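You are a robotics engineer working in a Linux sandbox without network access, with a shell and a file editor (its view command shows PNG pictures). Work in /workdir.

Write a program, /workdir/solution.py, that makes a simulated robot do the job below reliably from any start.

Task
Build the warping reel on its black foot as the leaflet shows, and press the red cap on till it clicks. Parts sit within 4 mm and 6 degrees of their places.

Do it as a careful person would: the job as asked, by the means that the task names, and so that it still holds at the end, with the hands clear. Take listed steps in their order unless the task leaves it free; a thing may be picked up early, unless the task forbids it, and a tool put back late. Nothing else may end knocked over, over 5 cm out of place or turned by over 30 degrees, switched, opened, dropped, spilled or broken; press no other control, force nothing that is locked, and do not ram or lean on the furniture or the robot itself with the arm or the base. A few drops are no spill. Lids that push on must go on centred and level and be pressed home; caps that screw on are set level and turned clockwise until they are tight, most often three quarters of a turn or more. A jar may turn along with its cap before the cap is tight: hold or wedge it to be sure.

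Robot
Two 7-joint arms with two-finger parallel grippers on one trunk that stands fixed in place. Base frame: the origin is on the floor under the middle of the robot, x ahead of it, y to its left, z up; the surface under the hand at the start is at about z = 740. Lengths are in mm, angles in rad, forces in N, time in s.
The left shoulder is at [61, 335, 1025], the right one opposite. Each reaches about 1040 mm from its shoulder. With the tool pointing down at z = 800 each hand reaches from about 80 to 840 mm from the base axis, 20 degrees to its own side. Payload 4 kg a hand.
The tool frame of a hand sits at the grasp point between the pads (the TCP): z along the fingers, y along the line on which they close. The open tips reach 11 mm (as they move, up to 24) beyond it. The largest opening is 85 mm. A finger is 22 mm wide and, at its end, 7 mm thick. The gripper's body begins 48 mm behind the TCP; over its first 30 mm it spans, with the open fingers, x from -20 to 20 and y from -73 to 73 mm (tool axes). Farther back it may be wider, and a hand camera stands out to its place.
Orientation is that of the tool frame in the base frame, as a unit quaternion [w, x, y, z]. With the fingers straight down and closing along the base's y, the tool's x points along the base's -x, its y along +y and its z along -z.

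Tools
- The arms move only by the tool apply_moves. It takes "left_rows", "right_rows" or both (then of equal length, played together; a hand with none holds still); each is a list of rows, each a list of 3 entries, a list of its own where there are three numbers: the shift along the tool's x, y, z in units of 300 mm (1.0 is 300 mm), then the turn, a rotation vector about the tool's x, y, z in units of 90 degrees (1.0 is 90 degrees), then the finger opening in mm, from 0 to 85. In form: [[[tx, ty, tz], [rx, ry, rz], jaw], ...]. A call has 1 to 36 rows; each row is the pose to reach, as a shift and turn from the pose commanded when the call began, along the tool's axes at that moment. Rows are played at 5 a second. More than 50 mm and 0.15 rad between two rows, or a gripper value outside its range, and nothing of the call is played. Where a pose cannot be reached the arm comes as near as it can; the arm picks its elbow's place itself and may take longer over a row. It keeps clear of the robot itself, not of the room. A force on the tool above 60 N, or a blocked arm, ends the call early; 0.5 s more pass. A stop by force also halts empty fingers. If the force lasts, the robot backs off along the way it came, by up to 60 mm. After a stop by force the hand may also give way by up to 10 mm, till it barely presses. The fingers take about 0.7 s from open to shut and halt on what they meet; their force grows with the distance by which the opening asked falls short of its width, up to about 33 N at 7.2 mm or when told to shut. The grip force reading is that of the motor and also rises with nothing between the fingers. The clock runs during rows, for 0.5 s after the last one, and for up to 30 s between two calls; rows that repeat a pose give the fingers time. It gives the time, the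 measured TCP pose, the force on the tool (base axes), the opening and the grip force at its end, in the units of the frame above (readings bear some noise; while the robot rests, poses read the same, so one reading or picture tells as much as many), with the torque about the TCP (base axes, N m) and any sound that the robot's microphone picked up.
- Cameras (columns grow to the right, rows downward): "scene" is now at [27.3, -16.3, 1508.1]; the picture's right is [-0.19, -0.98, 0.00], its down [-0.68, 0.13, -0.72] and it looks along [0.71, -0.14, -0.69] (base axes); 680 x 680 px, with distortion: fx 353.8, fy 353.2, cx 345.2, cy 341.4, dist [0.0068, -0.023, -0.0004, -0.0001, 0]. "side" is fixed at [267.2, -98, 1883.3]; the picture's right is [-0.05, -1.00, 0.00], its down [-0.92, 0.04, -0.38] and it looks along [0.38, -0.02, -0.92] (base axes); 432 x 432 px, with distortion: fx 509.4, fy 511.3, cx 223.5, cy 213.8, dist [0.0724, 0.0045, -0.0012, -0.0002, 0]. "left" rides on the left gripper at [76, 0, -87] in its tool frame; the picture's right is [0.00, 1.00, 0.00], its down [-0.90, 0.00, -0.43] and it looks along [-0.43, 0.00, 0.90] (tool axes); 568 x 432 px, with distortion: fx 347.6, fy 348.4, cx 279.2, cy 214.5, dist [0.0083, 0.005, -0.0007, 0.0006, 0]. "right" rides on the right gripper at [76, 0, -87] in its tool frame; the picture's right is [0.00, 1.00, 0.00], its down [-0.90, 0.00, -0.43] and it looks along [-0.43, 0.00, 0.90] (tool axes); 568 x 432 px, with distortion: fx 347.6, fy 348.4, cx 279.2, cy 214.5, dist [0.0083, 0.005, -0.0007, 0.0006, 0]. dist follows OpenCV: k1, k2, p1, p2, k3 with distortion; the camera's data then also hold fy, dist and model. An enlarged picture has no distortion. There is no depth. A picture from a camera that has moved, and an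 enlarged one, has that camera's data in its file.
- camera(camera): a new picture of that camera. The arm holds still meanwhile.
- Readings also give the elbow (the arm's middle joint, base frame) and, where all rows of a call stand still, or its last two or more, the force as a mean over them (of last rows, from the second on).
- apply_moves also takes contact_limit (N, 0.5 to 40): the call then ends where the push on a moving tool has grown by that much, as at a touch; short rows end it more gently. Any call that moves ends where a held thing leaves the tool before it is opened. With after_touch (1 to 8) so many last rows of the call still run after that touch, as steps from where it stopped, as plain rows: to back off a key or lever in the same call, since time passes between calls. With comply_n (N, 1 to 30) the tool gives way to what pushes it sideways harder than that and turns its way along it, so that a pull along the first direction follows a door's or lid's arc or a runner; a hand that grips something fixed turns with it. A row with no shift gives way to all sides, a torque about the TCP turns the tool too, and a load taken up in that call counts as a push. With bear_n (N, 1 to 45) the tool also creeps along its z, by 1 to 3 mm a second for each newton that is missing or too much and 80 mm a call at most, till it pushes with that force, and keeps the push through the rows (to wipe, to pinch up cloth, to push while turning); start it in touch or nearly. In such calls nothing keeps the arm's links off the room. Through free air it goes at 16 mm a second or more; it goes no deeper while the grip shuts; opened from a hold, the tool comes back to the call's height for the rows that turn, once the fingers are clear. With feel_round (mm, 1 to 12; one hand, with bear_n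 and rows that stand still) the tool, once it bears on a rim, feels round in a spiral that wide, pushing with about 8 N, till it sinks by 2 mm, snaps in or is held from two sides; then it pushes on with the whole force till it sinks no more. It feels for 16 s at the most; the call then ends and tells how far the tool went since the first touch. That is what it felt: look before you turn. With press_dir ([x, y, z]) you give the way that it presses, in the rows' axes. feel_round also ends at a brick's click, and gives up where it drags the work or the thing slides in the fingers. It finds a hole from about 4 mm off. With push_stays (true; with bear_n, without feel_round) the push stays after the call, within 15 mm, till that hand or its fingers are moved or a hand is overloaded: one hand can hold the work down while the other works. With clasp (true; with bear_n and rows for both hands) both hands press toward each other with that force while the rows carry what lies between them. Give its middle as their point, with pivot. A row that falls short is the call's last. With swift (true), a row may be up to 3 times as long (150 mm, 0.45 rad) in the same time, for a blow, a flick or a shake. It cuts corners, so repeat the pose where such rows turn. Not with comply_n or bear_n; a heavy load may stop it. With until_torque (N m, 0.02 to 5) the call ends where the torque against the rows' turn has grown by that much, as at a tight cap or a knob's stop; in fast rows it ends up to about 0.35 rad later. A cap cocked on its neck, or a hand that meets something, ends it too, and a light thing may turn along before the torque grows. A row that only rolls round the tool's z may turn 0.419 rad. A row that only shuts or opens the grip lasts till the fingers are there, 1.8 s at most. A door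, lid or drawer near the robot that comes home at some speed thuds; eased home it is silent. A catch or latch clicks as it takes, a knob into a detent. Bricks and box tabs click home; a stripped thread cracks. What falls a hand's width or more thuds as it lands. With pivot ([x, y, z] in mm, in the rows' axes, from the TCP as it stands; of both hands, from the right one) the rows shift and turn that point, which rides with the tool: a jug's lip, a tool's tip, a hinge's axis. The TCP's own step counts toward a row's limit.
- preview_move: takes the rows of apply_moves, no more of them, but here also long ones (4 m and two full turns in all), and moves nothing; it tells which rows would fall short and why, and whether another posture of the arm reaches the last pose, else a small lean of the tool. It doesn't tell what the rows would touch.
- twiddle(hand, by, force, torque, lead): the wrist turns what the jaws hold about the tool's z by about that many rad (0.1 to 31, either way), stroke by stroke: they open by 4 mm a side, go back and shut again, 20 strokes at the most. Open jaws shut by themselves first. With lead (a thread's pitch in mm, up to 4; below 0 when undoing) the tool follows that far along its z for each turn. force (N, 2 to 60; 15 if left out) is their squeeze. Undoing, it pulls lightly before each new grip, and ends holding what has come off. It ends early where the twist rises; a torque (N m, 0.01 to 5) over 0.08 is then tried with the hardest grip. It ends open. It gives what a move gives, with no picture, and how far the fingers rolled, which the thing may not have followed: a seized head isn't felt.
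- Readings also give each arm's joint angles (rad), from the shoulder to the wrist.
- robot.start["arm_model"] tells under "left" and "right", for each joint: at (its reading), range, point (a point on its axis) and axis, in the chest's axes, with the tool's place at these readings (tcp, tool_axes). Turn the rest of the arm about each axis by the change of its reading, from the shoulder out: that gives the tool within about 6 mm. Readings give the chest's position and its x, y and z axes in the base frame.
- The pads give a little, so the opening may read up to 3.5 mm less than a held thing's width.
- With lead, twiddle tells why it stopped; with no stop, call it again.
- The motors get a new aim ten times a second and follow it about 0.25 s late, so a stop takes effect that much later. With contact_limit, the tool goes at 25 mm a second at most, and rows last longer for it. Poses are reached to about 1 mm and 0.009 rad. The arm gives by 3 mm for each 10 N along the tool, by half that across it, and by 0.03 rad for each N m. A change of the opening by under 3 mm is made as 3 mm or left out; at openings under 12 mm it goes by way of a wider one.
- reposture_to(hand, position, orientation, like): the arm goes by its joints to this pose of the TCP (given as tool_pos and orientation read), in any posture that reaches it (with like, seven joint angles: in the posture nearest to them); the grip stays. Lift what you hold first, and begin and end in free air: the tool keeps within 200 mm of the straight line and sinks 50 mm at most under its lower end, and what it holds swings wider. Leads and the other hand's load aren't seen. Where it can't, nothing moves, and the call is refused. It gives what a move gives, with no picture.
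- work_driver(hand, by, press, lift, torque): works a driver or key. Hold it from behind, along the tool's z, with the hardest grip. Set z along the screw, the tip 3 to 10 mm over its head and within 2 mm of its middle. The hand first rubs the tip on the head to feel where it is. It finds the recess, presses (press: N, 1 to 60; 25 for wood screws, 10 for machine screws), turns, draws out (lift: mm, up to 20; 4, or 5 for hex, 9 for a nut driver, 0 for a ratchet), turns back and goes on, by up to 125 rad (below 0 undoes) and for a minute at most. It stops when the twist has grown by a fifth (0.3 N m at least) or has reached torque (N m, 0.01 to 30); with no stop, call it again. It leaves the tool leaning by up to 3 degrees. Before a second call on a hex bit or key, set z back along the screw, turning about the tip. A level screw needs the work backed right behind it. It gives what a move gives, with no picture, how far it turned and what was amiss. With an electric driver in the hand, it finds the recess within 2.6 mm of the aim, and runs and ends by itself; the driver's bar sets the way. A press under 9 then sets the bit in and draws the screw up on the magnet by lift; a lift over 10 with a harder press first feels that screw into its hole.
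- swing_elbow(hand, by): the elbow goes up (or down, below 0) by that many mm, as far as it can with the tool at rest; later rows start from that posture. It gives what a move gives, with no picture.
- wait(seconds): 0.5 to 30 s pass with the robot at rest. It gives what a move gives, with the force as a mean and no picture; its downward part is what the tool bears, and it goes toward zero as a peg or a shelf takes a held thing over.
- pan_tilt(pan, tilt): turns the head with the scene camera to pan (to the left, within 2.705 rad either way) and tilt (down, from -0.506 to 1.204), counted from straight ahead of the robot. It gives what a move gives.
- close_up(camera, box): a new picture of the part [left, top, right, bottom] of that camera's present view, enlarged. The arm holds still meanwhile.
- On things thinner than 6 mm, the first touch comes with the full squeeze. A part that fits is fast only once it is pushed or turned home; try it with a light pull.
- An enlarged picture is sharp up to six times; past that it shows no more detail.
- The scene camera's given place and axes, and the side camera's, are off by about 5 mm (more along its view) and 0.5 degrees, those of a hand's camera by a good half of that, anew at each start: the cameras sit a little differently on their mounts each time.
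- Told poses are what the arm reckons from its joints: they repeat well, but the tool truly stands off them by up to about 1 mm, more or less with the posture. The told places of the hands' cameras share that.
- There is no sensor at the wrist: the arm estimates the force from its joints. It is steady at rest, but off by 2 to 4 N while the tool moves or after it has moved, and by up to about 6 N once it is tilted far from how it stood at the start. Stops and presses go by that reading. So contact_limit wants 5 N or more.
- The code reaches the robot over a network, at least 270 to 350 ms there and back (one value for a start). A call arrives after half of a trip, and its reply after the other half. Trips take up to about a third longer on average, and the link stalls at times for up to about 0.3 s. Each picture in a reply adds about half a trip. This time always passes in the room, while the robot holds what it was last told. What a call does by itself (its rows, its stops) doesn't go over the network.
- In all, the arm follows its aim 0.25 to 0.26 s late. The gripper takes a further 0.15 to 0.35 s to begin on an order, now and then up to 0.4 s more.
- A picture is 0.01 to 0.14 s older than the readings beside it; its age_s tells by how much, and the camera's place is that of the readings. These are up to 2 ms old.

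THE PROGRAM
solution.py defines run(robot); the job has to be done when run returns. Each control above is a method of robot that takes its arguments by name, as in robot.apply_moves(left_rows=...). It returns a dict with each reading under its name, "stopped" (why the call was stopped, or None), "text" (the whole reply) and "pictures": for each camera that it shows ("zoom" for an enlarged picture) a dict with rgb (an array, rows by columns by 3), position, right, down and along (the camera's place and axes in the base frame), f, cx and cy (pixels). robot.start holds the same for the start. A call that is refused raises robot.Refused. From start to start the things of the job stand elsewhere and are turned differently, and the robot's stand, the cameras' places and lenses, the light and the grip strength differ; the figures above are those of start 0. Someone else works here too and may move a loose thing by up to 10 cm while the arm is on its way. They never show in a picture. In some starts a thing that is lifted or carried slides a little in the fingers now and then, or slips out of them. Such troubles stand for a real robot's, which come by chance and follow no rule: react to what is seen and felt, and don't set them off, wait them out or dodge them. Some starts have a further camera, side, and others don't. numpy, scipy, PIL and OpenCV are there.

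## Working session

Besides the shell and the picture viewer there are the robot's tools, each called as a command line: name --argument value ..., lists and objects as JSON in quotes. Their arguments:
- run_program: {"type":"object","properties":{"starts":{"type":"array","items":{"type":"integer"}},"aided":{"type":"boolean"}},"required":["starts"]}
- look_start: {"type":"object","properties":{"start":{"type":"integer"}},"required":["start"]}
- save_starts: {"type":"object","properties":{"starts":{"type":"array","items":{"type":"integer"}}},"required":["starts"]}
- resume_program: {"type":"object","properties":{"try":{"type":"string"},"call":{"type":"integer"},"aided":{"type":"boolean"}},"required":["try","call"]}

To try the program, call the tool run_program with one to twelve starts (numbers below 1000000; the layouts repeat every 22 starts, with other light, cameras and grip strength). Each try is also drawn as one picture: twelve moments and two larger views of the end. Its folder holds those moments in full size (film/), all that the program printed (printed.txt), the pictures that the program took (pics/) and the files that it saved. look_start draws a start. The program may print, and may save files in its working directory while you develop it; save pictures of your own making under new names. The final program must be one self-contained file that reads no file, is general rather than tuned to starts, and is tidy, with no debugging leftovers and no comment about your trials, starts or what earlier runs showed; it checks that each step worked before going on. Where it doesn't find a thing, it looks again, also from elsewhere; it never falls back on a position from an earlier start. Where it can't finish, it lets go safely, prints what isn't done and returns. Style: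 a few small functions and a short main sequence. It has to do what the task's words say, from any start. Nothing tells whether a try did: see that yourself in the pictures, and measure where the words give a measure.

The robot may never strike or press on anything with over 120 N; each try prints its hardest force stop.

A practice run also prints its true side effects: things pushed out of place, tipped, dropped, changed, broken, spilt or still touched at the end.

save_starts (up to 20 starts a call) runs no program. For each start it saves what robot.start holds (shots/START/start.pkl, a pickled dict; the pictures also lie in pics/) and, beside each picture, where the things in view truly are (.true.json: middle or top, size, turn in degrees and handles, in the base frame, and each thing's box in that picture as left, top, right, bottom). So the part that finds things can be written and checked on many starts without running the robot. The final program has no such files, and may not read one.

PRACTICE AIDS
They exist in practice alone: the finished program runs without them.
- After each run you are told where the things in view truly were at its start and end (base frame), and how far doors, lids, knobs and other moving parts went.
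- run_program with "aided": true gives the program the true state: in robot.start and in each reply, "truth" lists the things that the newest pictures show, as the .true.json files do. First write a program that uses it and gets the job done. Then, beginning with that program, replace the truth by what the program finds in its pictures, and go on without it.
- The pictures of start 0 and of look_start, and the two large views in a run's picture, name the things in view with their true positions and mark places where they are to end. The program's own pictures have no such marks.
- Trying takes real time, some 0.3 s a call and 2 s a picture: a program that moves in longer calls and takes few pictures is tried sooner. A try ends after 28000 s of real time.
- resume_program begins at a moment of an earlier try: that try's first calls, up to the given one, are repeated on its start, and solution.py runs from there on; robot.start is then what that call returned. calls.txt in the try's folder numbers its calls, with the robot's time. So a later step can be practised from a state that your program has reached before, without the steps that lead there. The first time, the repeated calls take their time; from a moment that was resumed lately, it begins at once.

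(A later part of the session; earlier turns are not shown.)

View /workdir/runs/018_start4/film.png

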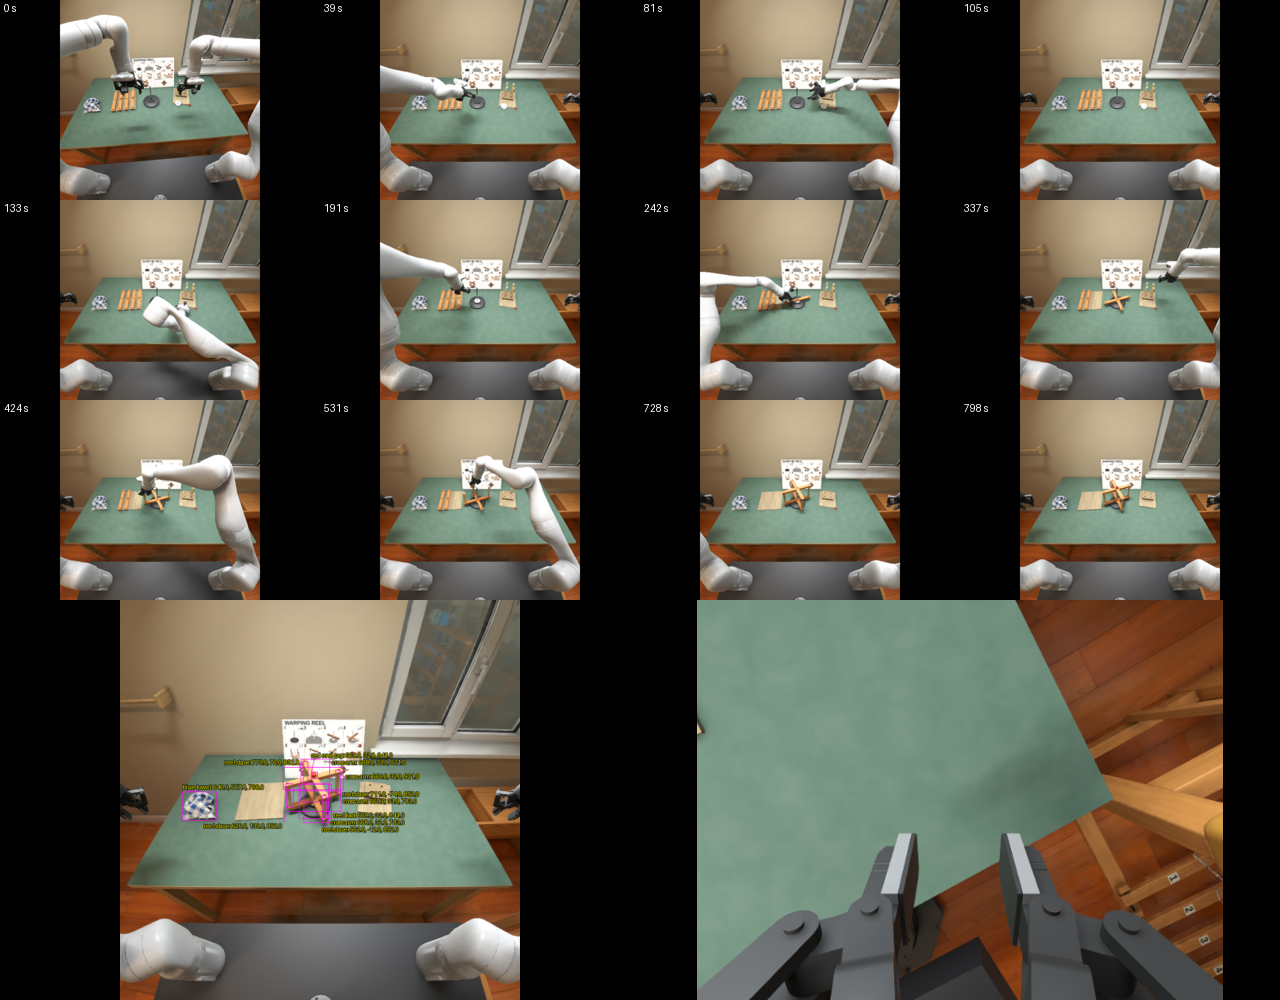

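```bash
cd /workdir; ls; wc -l dev/*.py; cat dev/build.sh; cat dev/footer.py
```

```text
dev
dev_v1
pics
runs
shots
solution.py
start0
    34 dev/base0.py
    50 dev/dbg.py
     4 dev/ed.py
     2 dev/env.py
   141 dev/footer.py
    91 dev/mock.py
    12 dev/mont.py
   289 dev/p1_geom.py
   246 dev/p2_vision.py
   258 dev/p3_find.py
   297 dev/p4_hand.py
   125 dev/p5_grip.py
   228 dev/p6_bench.py
   296 dev/p7_job.py
     8 dev/pic.py
  2081 total
#!/bin/bash
# build.sh [final | nosave | path/to/bench_N.z]
cd /workdir; cat dev/p[0-9]_*.py > solution.py
if [ "$1" != final ]; then python3 - "$1" <<'E' >> solution.py
import sys,base64,os
a=sys.argv[1]; st=base64.b64encode(open(a,'rb').read()).decode() if os.path.isfile(a) else ''
print(open('dev/footer.py').read().replace('__SAVE__',str(a!='nosave')).replace('__STATE__',st).replace('__DROPS__',os.environ.get('DROPS','{}')))
E
fi
python3 -c "import ast;ast.parse(open('/workdir/solution.py').read())"; wc -l solution.py


# ================================================================ DEV FOOTER
_MAXT=4; _DROPS=__DROPS__; _SAVE=__SAVE__; _STATE='__STATE__'
import time as _time, pickle as _pickle, traceback as _tb, inspect as _insp
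_S = dict(n=0, bench=None, truth={}, t0=_time.time())
def _desc(t):
    return f"{t.shape.name or 'x'} {np.round(t.at,1).tolist()} yaw {bearing(t.pose[:3,0]):.1f} lean {np.round(np.degrees(np.arcsin(np.clip(t.pose[:2,2],-1,1))),1).tolist()}{'' if t.pose[2,2]>0 else ' DOWN'}"
def _log(*a):
    b=_S['bench']; print(f"[{b.left.readings.get('time',0):.0f}s #{_S['n']}]" if b else '', *a)
class _Robot:
    def __init__(s, r): s._r=r; s.start=r.start
    def __getattr__(s, name):
        f=getattr(s._r,name)
        if not callable(f) or isinstance(f,type): return f
        def g(**k):
            r=f(**k); _S['n']+=1
            if 'truth' in r: _S['truth']=r['truth']
            if r.get('stopped'): _log('   stopped:',r['stopped'][:110])
            for key in r:
                if 'sound' in key or 'hear' in key: _log('   SOUND',repr(key),r[key],[l for l in r['text'].splitlines() if str(r[key]) in l])
            if 'feel_round' in k: _log('   FEEL',{x:r[x] for x in r if x not in ('pictures','truth','text') and not x.startswith(('left_','right_','chest'))},r['text'][:400])
            for p in r.get('pictures',{}).values(): p['call']=_S['n']
            return r
        return g
def _ov(tag, things, views, others=()):
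    ims=[]
    for view in views:
        im=np.clip(view.rgb,0,255).astype(np.uint8)[:,:,::-1].copy()
        for t in things:
            P,_=visible_edges([t],view,[o for o in list(others)+list(things) if o is not t])
            for u,v in view.pixels(P): cv2.circle(im,(int(round(u*16)),int(round(v*16))),10,(255,255,0),-1,cv2.LINE_AA,4)
        ims.append(cv2.copyMakeBorder(im,0,max(0,440-im.shape[0]),0,0,cv2.BORDER_CONSTANT))
    h=min(i.shape[0] for i in ims)
    cv2.imwrite(f"ov_{_S['n']:03d}_{tag}.jpg",np.hstack([i[:h] for i in ims]),[1,88])
_names={id(v):k for k,v in list(globals().items()) if isinstance(v,Shape)}
def _dump(tag, views, **extra):
    b=_S['bench']; T=lambda t:t and (_names[id(t.shape)],t.pose.copy(),t.sure)
    _pickle.dump(dict(tag=tag,views=[(v._call,v._corr,v._hand) for v in views],foot=T(b.foot),leaflet=T(b.leaflet),rack=T(b.rack),built=[T(t) for t in b.built],loose=[T(t) for t in b.loose],table=b.table,
        hands={h.name:(h.pose,T(h.held),h.grip,h.correction) for h in (b.left,b.right)},truth=_S['truth'],**extra),open(f"st_{_S['n']:03d}_{tag}.pkl",'wb'))
_vi=View.__init__
def _view_init(s,picture,correction=np.eye(4),hand=()):
    _vi(s,picture,correction,hand); s._call=np.array(picture['position']).tolist()+[picture['f'],picture['cx'],picture['cy']]; s._corr=correction; s._hand=(hand[0].pose,hand[0].shape.corners[:,1].max()*2-15) if len(hand) else None
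View.__init__=_view_init
def _wrap(owner,name,after=None,before=None):
    f=owner[name] if isinstance(owner,dict) else getattr(owner,name)
    def g(*a,**k):
        if before: before(*a,**k)
        r=None
        try:
            r=f(*a,**k); return r
        finally:
            if after:
                try: after(r,*a,**k)
                except Exception: _tb.print_exc()
    if isinstance(owner,dict): owner[name]=g
    else: setattr(owner,name,g)
_G=globals()
_wrap(Bench,'__init__',lambda r,b,*a:_S.update(bench=b))
_wrap(Bench,'find_fixtures',lambda r,b:_log('fixtures',_desc(b.foot),_desc(b.leaflet)))
_wrap(Bench,'calibrate',lambda r,b,h:_log('calib',h.name,np.round(h.correction[:3,3],2),np.round(turn_of(h.correction),2),_desc(b.foot)))
def _after_scan(r,b,views,shape,sure=False):
    _log('scan',len(views),shape.name,'sure' if sure else '')
    if len(views)>1 or shape is STAVE: _ov('scan',b.things(),views)
    for t in b.loose+[b.rack]*(STAVE is shape and b.rack is not None):
        if t.shape is shape or t is b.rack: _log('     ',_desc(t),t.sure,round(likeness([t],views,b.things(but=t)),2))
_wrap(Bench,'scan',_after_scan,lambda b,views,shape,sure=False:_dump('scan_'+_names[id(shape)],views,shape=_names[id(shape)]))
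def _after_fit(r,thing,views,others,*a,**k):
    who=_insp.stack()[2].function
    if who=='<genexpr>': who=_insp.stack()[3].function
    if who in ('take','measure_seat','calibrate','follow_reel','inspect'): _log('   fit',who,_desc(thing),r,round(likeness([thing],views,others),2))
    if who in ('take',): _ov(who,[thing],views,others); _dump(who,views,thing=(_names[id(thing.shape)],thing.pose))
_wrap(_G,'refit',_after_fit)
def _after_best(r,guesses,views,others,*a,**k):
    who=_insp.stack()[2].function
    if who=='spot_on_seat':
        _log('   seated?',_desc(r[0]),round(r[1],2),round(colour_share(r[0],views,others),2))
        if _insp.stack()[4].function=='put_on': _ov('seated',[r[0]],views,others); _dump('seated',views,thing=(_names[id(r[0].shape)],r[0].pose))
_wrap(_G,'best_of',_after_best)
def _tool(p): return f"at {np.round(p[:3,3],1).tolist()} head {wrapped(bearing(p[:3,1])+90):.0f} tilt {np.degrees(np.arccos(-p[2,2])):.0f}"
_wrap(_G,'take',lambda r,b,h,t,tool:_log('took',h.name,h.width,_tool(h.pose),h.readings[h.name+'_joint angles']),lambda b,h,t,tool:_log('TAKE',_desc(t),_tool(t.pose@tool)))
def _before_held(h,views): _S['g0']=h.held.pose.copy(); _dump('held',views)
_wrap(_G,'measure_held',lambda r,h,views:_log('held',_desc(h.held),'moved',np.round(h.held.at-_S['g0'][:3,3],1),np.round(turn_of(h.held.pose@inv(_S['g0'])),1),round(likeness([h.held],views),2)),_before_held)
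_wrap(_G,'measure_seat',lambda r,b,h,views,seat:(_log('seat',r is not None and np.round(r[:3,3],1),_tool(h.pose),h.readings[h.name+'_joint angles']),_ov('seat',[h.held,b.foot]+b.built,views)))
_wrap(_G,'lower',lambda r,h,seat:_log('lowered:',r,'off',h.held and np.round(h.held.at-seat[:3,3],1),h.readings[h.name+'_ft_force']),lambda h,seat:_log('over: off',np.round(h.held.at-seat[:3,3],1)))
def _save(r,b,shape):
    T=lambda t:t and (_names[id(t.shape)],t.pose.copy(),t.sure)
    small=lambda p:{k:(np.zeros(v.shape,np.uint8) if k=='rgb' else v) for k,v in p.items()}
    st={k:v for k,v in b.robot.start.items() if k not in ('pictures','truth')}; st['pictures']={k:small(v) for k,v in b.robot.start['pictures'].items()}
    b.left.note(b.robot.wait(seconds=0.5))
    d=dict(green=np.packbits(b.overview.colours['green']>0),ov=(b.overview.f,b.overview.centre,b.overview.pose,b.overview.rgb.shape),start=st,head=small(b.head_picture),hc=b.head_correction,table=b.table,foot=T(b.foot),leaflet=T(b.leaflet),rack=T(b.rack),built=[T(t) for t in b.built],loose=[T(t) for t in b.loose],
           hands={h.name:(h.aim,h.opening,h.correction) for h in (b.left,b.right)},n=_S['n'])
    import zlib; open(f"bench_{_S['n']}.z",'wb').write(zlib.compress(_pickle.dumps(d))); _log('SAVED',len(b.built),'built')
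if _SAVE:
    _wrap(_G,'put_on',lambda r,b,h:h.held or _save(r,b,None)); _wrap(Bench,'get_ready',lambda r,b:_save(r,b,None))
if _STATE:
    import zlib,base64
    _D=_pickle.loads(zlib.decompress(base64.b64decode(_STATE))); _S['n']=_D['n']
    def _T(t):
        if not t: return None
        x=Thing(_G[t[0]],t[1]); x.sure=t[2]; return x
    def _restore(b):
        b.head_picture,b.head_correction,b.table=_D['head'],_D['hc'],_D['table']
        b.foot,b.leaflet,b.rack=_T(_D['foot']),_T(_D['leaflet']),_T(_D['rack']); b.built=[_T(t) for t in _D['built']]; b.loose=[_T(t) for t in _D['loose']]
        if 'ov' in _D:
            v=b.overview=View.__new__(View); v.f,v.centre,v.pose,sh=_D['ov']; v.eye=v.pose[:3,3]; v.colours={'green':np.unpackbits(_D['green'])[:sh[0]*sh[1]].reshape(sh[:2]).astype(np.float32)}
        for h in (b.left,b.right): h.aim,h.opening,h.correction=_D['hands'][h.name]
    Bench.get_ready=_restore
_play=Hand.play
def _drop_play(h,poses,**k):
    b=_S['bench']; n=len(b.built)
    if h.held and _DROPS.get(n) and _insp.stack()[3].function=='travel' and _insp.stack()[4].function=='line_up':
        i=max(1,int(len(poses)*_DROPS[n].pop(0))); _play(h,poses[:i]); _log('DROP',_desc(h.held)); h.opening=round(h.width)+15
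        h.held=None; _play(h,poses[i:i+2] or poses[-1:]); h.opening=0; _play(h,[h.aim]*3)
        raise Slipped('test drop')
    return _play(h,poses,**k)
Hand.play=_drop_play
def _timed(owner,name):
    t=[]
    _wrap(owner,name,lambda r,*a,**k:(lambda d:d>1.5 and _log('   CPU',name,round(d,1)))(_time.process_time()-t.pop()),lambda *a,**k:t.append(_time.process_time()))
for _o,_n in ((_G,'plan'),(Hand,'travel'),(Bench,'scan'),(Hand,'viewpoints'),(_G,'measure_held'),(_G,'find_rack'),(Bench,'seat'),(_G,'stand_by')): _timed(_o,_n)
_ea=Hand.ease
def _ease(h,poses): e=_ea(h,poses); _S.setdefault('ease',[]).append(round(float(e),2)); return e
Hand.ease=_ease
def _after_travel(r,h,*a,**k):
    e=_S.pop('ease',[]); now=h.linkage.leeway(h.joints,[h.pose],0)[0]
    if len(e)>1 or now<0.4 or min(e,default=0)<0.35: _log('   travel',h.name,e,'now',round(now,2),h.joints.tolist())
_wrap(Hand,'travel',_after_travel)
_ti=Trouble.__init__
class _Abort(Exception): pass
def _trouble(s,*a):
    _ti(s,*a); _log('TROUBLE',*a); k=len(_S['bench'].built); _S.setdefault('tr',[]).append(k)
    if _S['tr'].count(k)>_MAXT: raise _Abort()
Trouble.__init__=_trouble
_run=run
def run(robot):
    r=_Robot(robot)
    if _STATE: r.start={**_D['start'],**{k:v for k,v in robot.start.items() if k!='pictures'}}
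    try: _run(r)
    except _Abort: pass
    finally: _log('END wall',round(_time.time()-_S['t0']),'cpu',round(_time.process_time()))
```

```bash
cd /workdir; cat dev/p1_geom.py dev/p2_vision.py
```

```text
"""Builds the warping reel: ring, lower cross, four staves, upper cross, cap.

Every part is found by its colour and measured by fitting its edges to pictures of a hand camera.
Just before it goes on, the held part and its seat are measured in the same picture.
Lengths are in mm, angles in degrees; a pose is a 4 x 4 matrix in the base frame.
"""
from contextlib import suppress
from functools import cached_property, lru_cache, partial
from itertools import accumulate, chain, islice, product

import cv2
import numpy as np
from numpy.linalg import inv, norm
from scipy.optimize import least_squares
from scipy.spatial import ConvexHull, KDTree
from scipy.spatial.transform import Rotation

TABLE_Z = 740.0
UP = np.array([0.0, 0.0, 1.0])


# ---------------------------------------------------------------- poses

def frame(at=(0, 0, 0), axes=np.eye(3)):
    pose = np.eye(4)
    pose[:3, :3], pose[:3, 3] = axes, at
    return pose


def shift(x=0.0, y=0.0, z=0.0):
    return frame((x, y, z))


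def turn(x=0.0, y=0.0, z=0.0, about=(0, 0, 0)):
    """The turn by a rotation vector about a point."""
    axes = Rotation.from_rotvec([x, y, z], degrees=True).as_matrix()
    return frame(about - axes @ about, axes)


def turn_of(pose):
    return Rotation.from_matrix(pose[:3, :3]).as_rotvec(degrees=True)


def carry(pose, points):
    return np.asarray(points, float) @ pose[:3, :3].T + pose[:3, 3]


def unit(vectors):
    return vectors / np.maximum(norm(vectors, axis=-1, keepdims=True), 1e-9)


def bearing(vector):
    return np.degrees(np.arctan2(vector[1], vector[0]))


def angle_between(a, b):
    return np.degrees(np.arccos(np.clip(unit(a) @ unit(b), -1, 1)))


def wrapped(angle, period=360.0):
    return (angle + period / 2) % period - period / 2


def between(start, end, share):
    """The pose that lies this share of the straight way from one pose to another."""
    axes = start[:3, :3] @ turn(*(share * turn_of(inv(start) @ end)))[:3, :3]
    return frame(start[:3, 3] + share * (end[:3, 3] - start[:3, 3]), axes)


def span(start, end):
    """How far apart two poses are, with each degree of turn counted as 3 mm."""
    way = inv(start) @ end
    return norm(way[:3, 3]) + 3 * norm(turn_of(way))


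def heading_of(tool):
    """The side of the tool that the camera is on."""
    return bearing(tool[:3, 1]) + 90


def aside(tool, swing, way, rise=0.0):
    """The tool's pose, raised and shifted on the level at an angle to its heading."""
    return frame(carry(turn(z=heading_of(tool) + swing), (way, 0, rise))) @ tool


def pointing(heading, tilt):
    """Tool axes with the fingers tilted from straight down toward a heading, and the camera on top."""
    return turn(z=heading) @ turn(y=-tilt) @ turn(x=180)


# ---------------------------------------------------------------- shapes

def line(start, end, spacing):
    """Points along a line, each followed by its direction."""
    start, end = np.asarray(start, float), np.asarray(end, float)
    count = max(int(round(norm(end - start) / spacing)), 1)
    points = start + np.outer((np.arange(count) + 0.5) / count, end - start)
    return np.hstack([points, np.tile(unit(end - start), (count, 1))])


def circle(radius, z, x=0.0, count=None):
    """Points round a level circle, each followed by its direction."""
    count = count or int(np.clip(8 * radius, 24, 96))
    angle = np.arange(count) * 2 * np.pi / count
    cos, sin, zero = np.cos(angle), np.sin(angle), np.zeros(count)
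    return np.c_[x + radius * cos, radius * sin, zero + z, -sin, cos, zero]


def box(xs, ys, zs):
    return np.array(list(product(xs, ys, zs)), float)


def ball(centre, radius):
    return centre + radius * np.vstack([np.eye(3), -np.eye(3)])


def prism_edges(outline, half_width, spacing):
    """The edges of an outline in x and z that is drawn out along y."""
    edges = [line((x, -half_width, z), (x, half_width, z), spacing / 1.5) for x, z in outline]
    for (x0, z0), (x1, z1), y in zip(outline * 2, (outline[1:] + outline[:1]) * 2,
                                     np.repeat([-half_width, half_width], len(outline))):
        edges.append(line((x0, y, z0), (x1, y, z1), spacing))
    return np.vstack(edges)


class Shape:
    """A solid made of convex pieces, each given by its corners, with the edges that show in a picture."""

    def __init__(self, pieces, edges=np.empty((0, 6)), name="", colour=""):
        self.pieces, self.sharp_edges, self.name, self.colour = pieces, edges, name, colour
        self.hulls = [ConvexHull(piece) for piece in pieces]
        self.planes = [np.unique(hull.equations.round(4), axis=0) for hull in self.hulls]
        self.corners = np.vstack(pieces)

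    @cached_property
    def skin(self):
        """Points on the surface, close enough together to test for collisions."""
        points = [self.corners]
        for hull in self.hulls:
            ends = {tuple(sorted((face[k], face[k - 1]))) for face in hull.simplices for k in range(3)}
            points += [line(hull.points[a], hull.points[b], 8)[:, :3] for a, b in ends]
        points = np.vstack(points)
        cells = np.unique(np.floor(points / 5), axis=0, return_index=True)[1]
        return np.vstack([self.corners, points[cells]])

    def edges(self, eye):
        return self.sharp_edges

    def gap(self, points):
        """How far each point is outside the solid, or somewhat less."""
        return np.min([(points @ planes[:, :3].T + planes[:, 3]).max(1) for planes in self.planes], axis=0)

    def hides(self, points, eye, swell):
        """Which points lie behind the solid, swollen by a margin, as seen from the eye."""
        hidden = np.zeros(len(points), bool)
        for planes in self.planes:
            outside = points @ planes[:, :3].T + planes[:, 3] - swell
            slope = (eye - points) @ planes[:, :3].T
            crossing = -outside / np.where(np.abs(slope) < 1e-9, 1e-9, slope)
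            enter = np.where(slope < 0, crossing, 0).max(1)
            leave = np.where(slope >= 0, crossing, 0.85).min(1)
            hidden |= np.maximum(enter, 0) < np.minimum(leave, 0.85)
        return hidden


class Turned(Shape):
    """A solid of revolution about z, given as convex sections, each a list of (radius, z)."""

    def __init__(self, sections, bores=(), name="", colour=""):
        self.sections = sections
        pieces = [np.vstack([circle(r, z, count=20)[:, :3] for r, z in section]) for section in sections]
        rims = sorted({rim for section in sections for rim in section} | set(bores))
        super().__init__(pieces, np.vstack([circle(r, z) for r, z in rims]), name, colour)

    def edges(self, eye):
        """The rims, and the outlines of the walls as seen from the eye."""
        edges = [self.sharp_edges]
        for section in self.sections:
            for (r0, z0), (r1, z1) in zip(section, section[1:]):
                cos = (r0 + (r1 - r0) * (eye[2] - z0) / (z1 - z0)) / max(norm(eye[:2]), 1e-6)
                for side in (-1, 1) if abs(cos) < 1 else ():
                    angle = np.arctan2(eye[1], eye[0]) + side * np.arccos(cos)
                    x, y = np.cos(angle), np.sin(angle)
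                    spacing = 2.5 if z1 - z0 > 30 else 1.0
                    edges.append(line((r0 * x, r0 * y, z0), (r1 * x, r1 * y, z1), spacing))
        return np.vstack(edges)


class Thing:
    """A shape at a pose; `sure` tells that the pose was measured from close by, and `score` how well it showed."""

    def __init__(self, shape, pose):
        self.shape, self.pose, self.sure, self.score = shape, pose, False, 1.0

    @property
    def at(self):
        return self.pose[:3, 3]

    def gap(self, points):
        """The least distance of these points from the thing, up to 30 mm."""
        local = carry(inv(self.pose), points)
        corners = self.shape.corners
        near = local[((local > corners.min(0) - 30) & (local < corners.max(0) + 30)).all(1)]
        return min(self.shape.gap(near).min(), 30.0) if len(near) else 30.0

    def clearance(self, others):
        skin = carry(self.pose, self.shape.skin)
        gaps = [other.gap(skin) for other in others]
        gaps += [self.gap(carry(other.pose, other.shape.skin)) for other, gap in zip(others, gaps) if gap < 30]
        return min(gaps, default=30.0)

    def corners(self):
        return carry(self.pose, self.shape.corners)

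    def lowest(self):
        return self.corners()[:, 2].min()

    def surroundings(self, margin):
        return np.vstack([self.corners() + step for step in ball(0, margin)])

    def hides(self, points, eye, swell):
        back = inv(self.pose)
        return self.shape.hides(carry(back, points), carry(back, eye), swell)


# ---------------------------------------------------------------- the parts of the kit and the hand

HOLE_X, NOTCH_X = 116.0, 13.7
BOSS_TOP, AXLE_TOP = 26.0, 202.0
LOWER_CROSS, UPPER_CROSS, CAP_LEVEL = BOSS_TOP + 17, BOSS_TOP + 155, AXLE_TOP - 1

FOOT = Turned([[(76, 0), (78, 13), (31, 19)], [(31, 19), (27, BOSS_TOP)],
               [(5, BOSS_TOP), (5, 190.5), (4, 191.5)], [(3, 191.5), (3, 200), (2, AXLE_TOP)]],
              name="foot", colour="grey")
RING = Turned([[(26.9, -4), (26.9, 4)]], [(5.3, -4), (5.3, 4)], "bearing ring", "white")
STAVE = Turned([[(2.5, -76), (5, -71), (5, -60)], [(9, -60), (9, 60)], [(5, 60), (5, 71), (2.5, 76)]],
               name="stave", colour="tan")
CAP = Turned([[(11, -9), (11, 4.6), (6.8, 9)]], [(3.3, -9)], "cap", "red")
ARM = Shape([box((-130, -NOTCH_X), (-13, 13), (-9, 9)), box((NOTCH_X, 130), (-13, 13), (-9, 9)),
             box((-20, 20), (-13, 13), (-9, 0))],
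            np.vstack([prism_edges([(-130, -9), (130, -9), (130, 9), (NOTCH_X, 9), (NOTCH_X, 0), (-NOTCH_X, 0),
                                    (-NOTCH_X, 9), (-130, 9)], 13, 3)]
                      + [circle(5.6, z, x) for x, top in ((-HOLE_X, 9), (0, 0), (HOLE_X, 9)) for z in (-9, top)]),
            "cross arm", "orange")
ARM_MIDDLE = Shape(ARM.pieces, ARM.sharp_edges[np.abs(ARM.sharp_edges[:, 0]) < 15])
ARM_END = Shape([box((-40, 14), (-13, 13), (-9, 9))],
                ARM.sharp_edges[ARM.sharp_edges[:, 0] > HOLE_X - 25] - (HOLE_X, 0, 0, 0, 0, 0))
DETAILS = {ARM: ARM_MIDDLE, STAVE: Turned(STAVE.sections[::2])}
AXLE_TIP = Turned([[(5, 188), *FOOT.sections[2][1:]], FOOT.sections[3]])
RACK = Shape([box((-105, 105), (-80, 80), (0, 6)), box((-15, 93), (-55, 55), (6, 24))],
             np.vstack([prism_edges([(-105, 0), (105, 0), (105, 6), (-105, 6)], 80, 5),
                        prism_edges([(-15, 6), (93, 6), (93, 24), (-15, 24)], 55, 5)]), "rack", "tan")
RACK_HOLES = [(x, y, 84.0) for x in (10, 68) for y in (-30, 30)]
LEAFLET = Shape([np.vstack([box((0, 193), (-210, 210), (0,)), box((94, 99), (-210, 210), (265,))])],
                prism_edges([(0, 0), (96, 265)], 210, 8))

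CAMERA_MOUNT = shift(76, 0, -87) @ turn(y=-25.5) @ turn(z=90)
UPPER_ARM, FOREARM, WRIST_BEHIND = 420.8, 314.3, 309.5


def tip_reach(opening):
    """How far the finger tips, which move on an arc, reach beyond the TCP."""
    return 23.0 + 57.15 * (np.sqrt(1 - (opening / 114.3 - 0.103) ** 2) - 0.995)


@lru_cache
def finger_tips(opening):
    tip, half = tip_reach(opening), opening / 2
    return Shape([box((-11, 11), (half, half + 7.5), (tip - 38, tip)) * (1, side, 1) for side in (-1, 1)])


@lru_cache
def hand_body(opening):
    """The hand without its finger tips: links, body, cameras and wrist."""
    tip, half = tip_reach(opening), opening / 2
    link = np.vstack([box((-14, 14), (half + 1, half + 10), (tip - 35,)),
                      box((-14, 14), (half + 1, half + 32), (tip - 48, tip - 57)),
                      box((-20, 20), (5, 62 + opening / 9), (-64, -92))])
    barrel = [np.vstack([circle(r, z, count=10)[:, :3] for z in zs])
              for r, zs in ((42, (-90, -150)), (46, (-150, -260)), (62, (-260, -365)))]
    return Shape([link, link * (1, -1, 1), box((-20, 20), (-25, 25), (-90, -48)), *barrel,
                  carry(CAMERA_MOUNT, box((-20, 20), (-14, 14), (-27, 0))), box((30, 78), (-8, 8), (-130, -100)),
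                  box((30, 86), (-48, 48), (-170, -135)), box((-55, -30), (-18, 18), (-120, -76))])


def hand_at(pose, opening):
    return [Thing(finger_tips(round(opening)), pose), Thing(hand_body(round(opening)), pose)]


# ---------------------------------------------------------------- pictures

HUES = {"green": (-0.17, 0.19), "grey": (0.03, 0.03), "tan": (0.19, 0.33), "orange": (0.45, 0.58),
        "red": (0.80, 0.12)}


class View:
    """A picture without distortion, with its camera's pose and the hand that shows in it."""

    def __init__(self, picture, correction=np.eye(4), hand=()):
        self.f, self.centre, self.hand = picture["f"], np.array([picture["cx"], picture["cy"]]) - 0.5, list(hand)
        self.rgb = np.ascontiguousarray(picture["rgb"]).astype(np.float32)
        if "dist" in picture:
            lens = np.array([[self.f, 0, self.centre[0]], [0, picture["fy"], self.centre[1]], [0, 0, 1]])
            ideal = lens.copy()
            ideal[1, 1] = self.f
            maps = cv2.initUndistortRectifyMap(lens, np.array(picture["dist"]), None, ideal,
                                               self.rgb.shape[1::-1], cv2.CV_32FC1)
            self.rgb = cv2.remap(self.rgb, *maps, cv2.INTER_LINEAR, borderMode=cv2.BORDER_REPLICATE)
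        axes = Rotation.from_matrix(np.c_[picture["right"], picture["down"], picture["along"]]).as_matrix()
        self.pose = frame(picture["position"], axes) @ correction
        self.eye, self.slopes = self.pose[:3, 3], {}
        self.table = np.ones(self.rgb.shape[:2], np.float32)

    def keep_to(self, corners):
        """Marks the pixels that show the table, given its corners."""
        grid = np.dstack(np.meshgrid(*(np.arange(size) for size in self.table.shape[::-1])))
        places, planes = self.on_level(grid[::4, ::4], TABLE_Z)[..., :2], ConvexHull(corners[:, :2]).equations
        inside = (places @ planes[:, :2].T + planes[:, 2]).max(2) < 0
        self.table = cv2.resize(inside.astype(np.float32), self.table.shape[::-1], interpolation=cv2.INTER_NEAREST)
        return self

    def pixels(self, points):
        local = (points - self.eye) @ self.pose[:3, :3]
        return self.f * local[..., :2] / np.maximum(local[..., 2:], 1e-3) + self.centre

    def rays(self, pixels):
        flat = (np.asarray(pixels, float) - self.centre) / self.f
        return unit(np.concatenate([flat, np.ones_like(flat[..., :1])], -1) @ self.pose[:3, :3].T)

    def on_level(self, pixels, z):
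        rays = self.rays(pixels)
        return self.eye + rays * (z - self.eye[2]) / np.minimum(rays[..., 2:], -1e-3)

    def shows(self, points, things=()):
        """Which points are in the picture, and hidden neither by these things nor by the hand."""
        pixels = self.pixels(points)
        shown = ((pixels > 4) & (pixels < np.array(self.rgb.shape[1::-1]) - 5)).all(1)
        for thing, swell in [(thing, -0.15) for thing in things] + [(thing, 0.8) for thing in self.hand]:
            shown[shown] = ~thing.hides(points[shown], self.eye, swell)
        return shown

    @staticmethod
    def sample(image, pixels):
        grid = pixels.astype(np.float32).reshape(len(pixels), -1, 2)
        return cv2.remap(image, grid, None, cv2.INTER_LINEAR).reshape(pixels.shape[:-1] + image.shape[2:])

    def contrast(self, pixels, normals, blur):
        """How sharply the colour changes along each normal, for the brightness there."""
        if blur not in self.slopes:
            soft = cv2.GaussianBlur(self.rgb, (0, 0), blur)
            dx, dy = (cv2.Sobel(soft, -1, *order, scale=blur / 8) for order in ((1, 0), (0, 1)))
            light = cv2.GaussianBlur(soft.mean(2), (0, 0), 3 * blur)[..., None] + 40
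            self.slopes[blur] = np.dstack([(dx * dx).sum(2), (dx * dy).sum(2), (dy * dy).sum(2)]) / light ** 2
        xx, xy, yy = np.moveaxis(self.sample(self.slopes[blur], pixels), -1, 0)
        x, y = normals[..., 0], normals[..., 1]
        across = np.sqrt(np.maximum(xx * x * x + 2 * xy * x * y + yy * y * y, 0))
        along = np.sqrt(np.maximum(xx * y * y - 2 * xy * x * y + yy * x * x, 0))
        return np.maximum(across - along, 0)

    @cached_property
    def colours(self):
        """A mask for each colour of the kit, with the table's green as the measure of the light."""
        logs = np.log(cv2.GaussianBlur(self.rgb, (0, 0), 1.0) + 4)
        hue, light = -np.diff(logs, axis=2), logs.mean(2)
        nearest = np.argmin([norm(hue - value, axis=2) for value in HUES.values()], axis=0)
        table = (nearest == 0) & (light > 3.8)
        table_light = np.log(110)
        if table.mean() > 0.03:
            hue, table_light = hue - 0.6 * (np.median(hue[table], 0) - HUES["green"]), np.median(light[table])
            nearest = np.argmin([norm(hue - value, axis=2) for value in HUES.values()], axis=0)
        masks = {name: nearest == k for k, name in enumerate(HUES)}
        wood, reddish = masks["tan"] | masks["orange"], hue[..., 0] > 0.285
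        masks["tan"], masks["orange"] = wood & ~reddish, wood & reddish
        masks["white"] = (norm(hue - (0.03, 0.04), axis=2) < 0.16) & (light > min(table_light + 0.35, 5.3))
        masks["grey"] &= ~masks["white"]
        return {name: mask.astype(np.float32) for name, mask in masks.items()}


# ---------------------------------------------------------------- fitting shapes to pictures

def visible_edges(things, view, others):
    """The points and directions of the things' edges that this view should show."""
    edges = []
    for thing in things:
        own = thing.shape.edges(carry(inv(thing.pose), view.eye))
        edges.append(np.hstack([carry(thing.pose, own[:, :3]), own[:, 3:] @ thing.pose[:3, :3].T]))
    edges = np.vstack(edges)
    edges = edges[view.shows(edges[:, :3], [*things, *others])]
    return edges[:, :3], edges[:, 3:]


def project_edges(view, points, directions):
    pixels = view.pixels(points)
    along = unit(view.pixels(points + 0.2 * directions) - pixels)
    return pixels, along[..., ::-1] * (1, -1)


def edge_scores(things, views, others, moves, blur=1.0):
    """For each move of the things, the share of their edges that the views bear out."""
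    moves, total, count = np.array(moves), 0.0, 0
    for view in views:
        points, directions = visible_edges(things, view, others)
        if len(points):
            thin = slice(None, None, 1 + len(points) * len(moves) // 300000)
            axes = moves[:, :3, :3].transpose(0, 2, 1)
            pixels, normals = project_edges(view, points[thin] @ axes + moves[:, None, :3, 3], directions[thin] @ axes)
            contrast = view.contrast(pixels, normals, blur)
            total += (contrast / (contrast + 0.02)).mean(1) * len(points)
            count += len(points)
    return np.zeros(len(moves)) + total / max(count, 40)


def edge_score(things, views, others=()):
    return edge_scores(things, views, others, [np.eye(4)])[0]


def likeness(things, views, others=()):
    """Like the edge score, with as much weight on an arm's middle or a stave's pegs as on all of it."""
    details = [Thing(DETAILS[thing.shape], thing.pose) for thing in things if thing.shape in DETAILS]
    score = edge_score(things, views, others)
    return (score + edge_score(details, views, [*things, *others])) / 2 if details else score


def move_all(things, move):
    for thing in things:
        thing.pose = move @ thing.pose


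def blur_for(step, point, views):
    """The blur, in pixels, with which a search in steps of this length misses no edge near a point."""
    scale = max(view.f / norm(point - view.eye) for view in views)
    return float(2 ** np.round(np.log2(max(step * scale * 0.6, 1))))


def search(things, views, others, reach, spin=0):
    """Shifts the things on the level by up to `reach`, and turns them, to where their edges show best."""
    step = max(reach / 10, min(1.5 * norm(things[0].at - view.eye) / view.f for view in views))
    offsets = np.arange(-round(reach / step), round(reach / step) + 1) * step
    steps = np.array(list(product(offsets, offsets, range(-spin, spin + 1))))
    turns = {angle: turn(z=angle, about=things[0].at) for angle in range(-spin, spin + 1)}
    moves = [shift(x, y) @ turns[angle] for x, y, angle in steps]
    scores = edge_scores(things, views, others, moves, blur_for(step, things[0].at, views))
    move_all(things, moves[np.argmax(scores - 0.0004 * norm(steps, axis=1))])


def slide(thing, views, others, reach):
    """Shifts a long thing along its length to where its edges show best."""
    along = thing.pose[:3, np.argmax(thing.shape.corners.max(0))]
    moves = [frame(along * way) for way in sorted(range(-reach, reach + 1), key=abs)]
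    move_all([thing], moves[np.argmax(edge_scores([thing], views, others, moves))])


def edge_offsets(view, pixels, normals, window):
    """The way along each normal to the nearest clear edge, and how clear it is."""
    steps = np.arange(-2 * window - 1, 2 * window + 1.1, 0.5)
    contrast = view.contrast(pixels[:, None] + steps[:, None] * normals[:, None], normals[:, None], 1.0)
    before, middle, after = contrast[:, :-4], contrast[:, 2:-2], contrast[:, 4:]
    peak = (middle >= contrast[:, 1:-3]) & (middle > contrast[:, 3:-1])
    clear = peak * middle ** 2 / (middle ** 2 + 0.02 ** 2)
    rows, best = np.arange(len(pixels)), np.argmax(clear * np.exp(-0.5 * (steps[2:-2] / window) ** 2), axis=1)
    before, middle, after = before[rows, best], middle[rows, best], after[rows, best]
    fine = np.clip(0.5 * (after - before) / np.maximum(2 * middle - before - after, 1e-6), -0.5, 0.5)
    return steps[2:-2][best] + fine, clear[rows, best]


def uncontested(pixels, normals, offsets):
    """Which edge points have found an edge that no other edge of the shape lies clearly nearer to."""
    found = pixels + offsets[:, None] * normals
    near = KDTree(pixels).query(found, 6)[1]
    rivals = np.abs(((found[:, None] - pixels[near]) * normals[near]).sum(2))
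    alike = np.abs((normals[near] * normals[:, None]).sum(2)) > 0.9
    return ~(alike & (rivals < np.abs(offsets)[:, None] - 1)).any(1)


def fit(things, views, others, slack, windows=(5, 4, 3, 2, 1.5, 1.5)):
    """Moves the things as one till their edges lie on those in the views; gives the share borne out.

    `slack` tells how far their pose may be off: along x, y, z and about x, y, z.
    """
    slack, moved = np.maximum(np.array(slack, float), 1e-3), np.zeros(6)
    for window in windows:
        pivot, rows, offsets, weights = things[0].at.copy(), [], [], []
        for view in views:
            points, directions = visible_edges(things, view, others)
            if len(points) < 6:
                continue
            pixels, normals = project_edges(view, points, directions)
            offset, clear = edge_offsets(view, pixels, normals, window)
            slope = np.stack([((view.pixels(points + 0.1 * axis) - pixels) * normals).sum(1) * 10
                              for axis in np.eye(3)], axis=1)
            rows.append(np.hstack([slope, np.radians(np.cross(points - pivot, slope))]))
            offsets.append(offset)
            weights.append(clear * uncontested(pixels, normals, offset) * min(1.0, 100 / len(points)))
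        if not rows:
            return 0.0
        rows, offsets, weights, step = np.vstack(rows), np.hstack(offsets), np.hstack(weights), np.zeros(6)
        for spread in (window, window * 0.7, window * 0.5, window * 0.5):
            weighted = rows.T * weights / (1 + ((offsets - rows @ step) / spread) ** 2) ** 2
            step = np.linalg.solve(weighted @ rows + np.diag(slack ** -2), weighted @ offsets - moved / slack ** 2)
        move_all(things, shift(*step[:3]) @ turn(*step[3:], about=pivot))
        moved += step
    return edge_score(things, views, others)


def refit(thing, views, others, reach, slack, least):
    """Looks for a thing close to its pose, and moves it there if the views bear it out well enough."""
    seen = Thing(thing.shape, thing.pose)
    search([seen], views, others, reach)
    fit([seen], views, others, slack)
    found = likeness([seen], views, others) > least
    if found:
        thing.pose = seen.pose
    return found


def best_of(guesses, views, others, slack, reach, judge=likeness):
    """Fits each guess, and gives the one that the views bear out best, with its score."""
    for guess in guesses:
        search([guess], views, others, reach)
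        fit([guess], views, others, slack)
    scores = [judge([guess], views, others) for guess in guesses]
    return guesses[np.argmax(scores)], max(scores)


def colour_share(thing, views, others):
    """The share of the thing's place in the views that has its colour."""
    core = np.vstack([line(piece.mean(0), corner, 3)[:-1, :3] for piece in thing.shape.pieces for corner in piece])
    core, found = carry(thing.pose, core), []
    for view in views:
        shown = core[view.shows(core, others)]
        if len(shown):
            found += list(view.sample(view.colours[thing.shape.colour], view.pixels(shown)))
    return np.mean(found) if len(found) > 10 else 0.0
```

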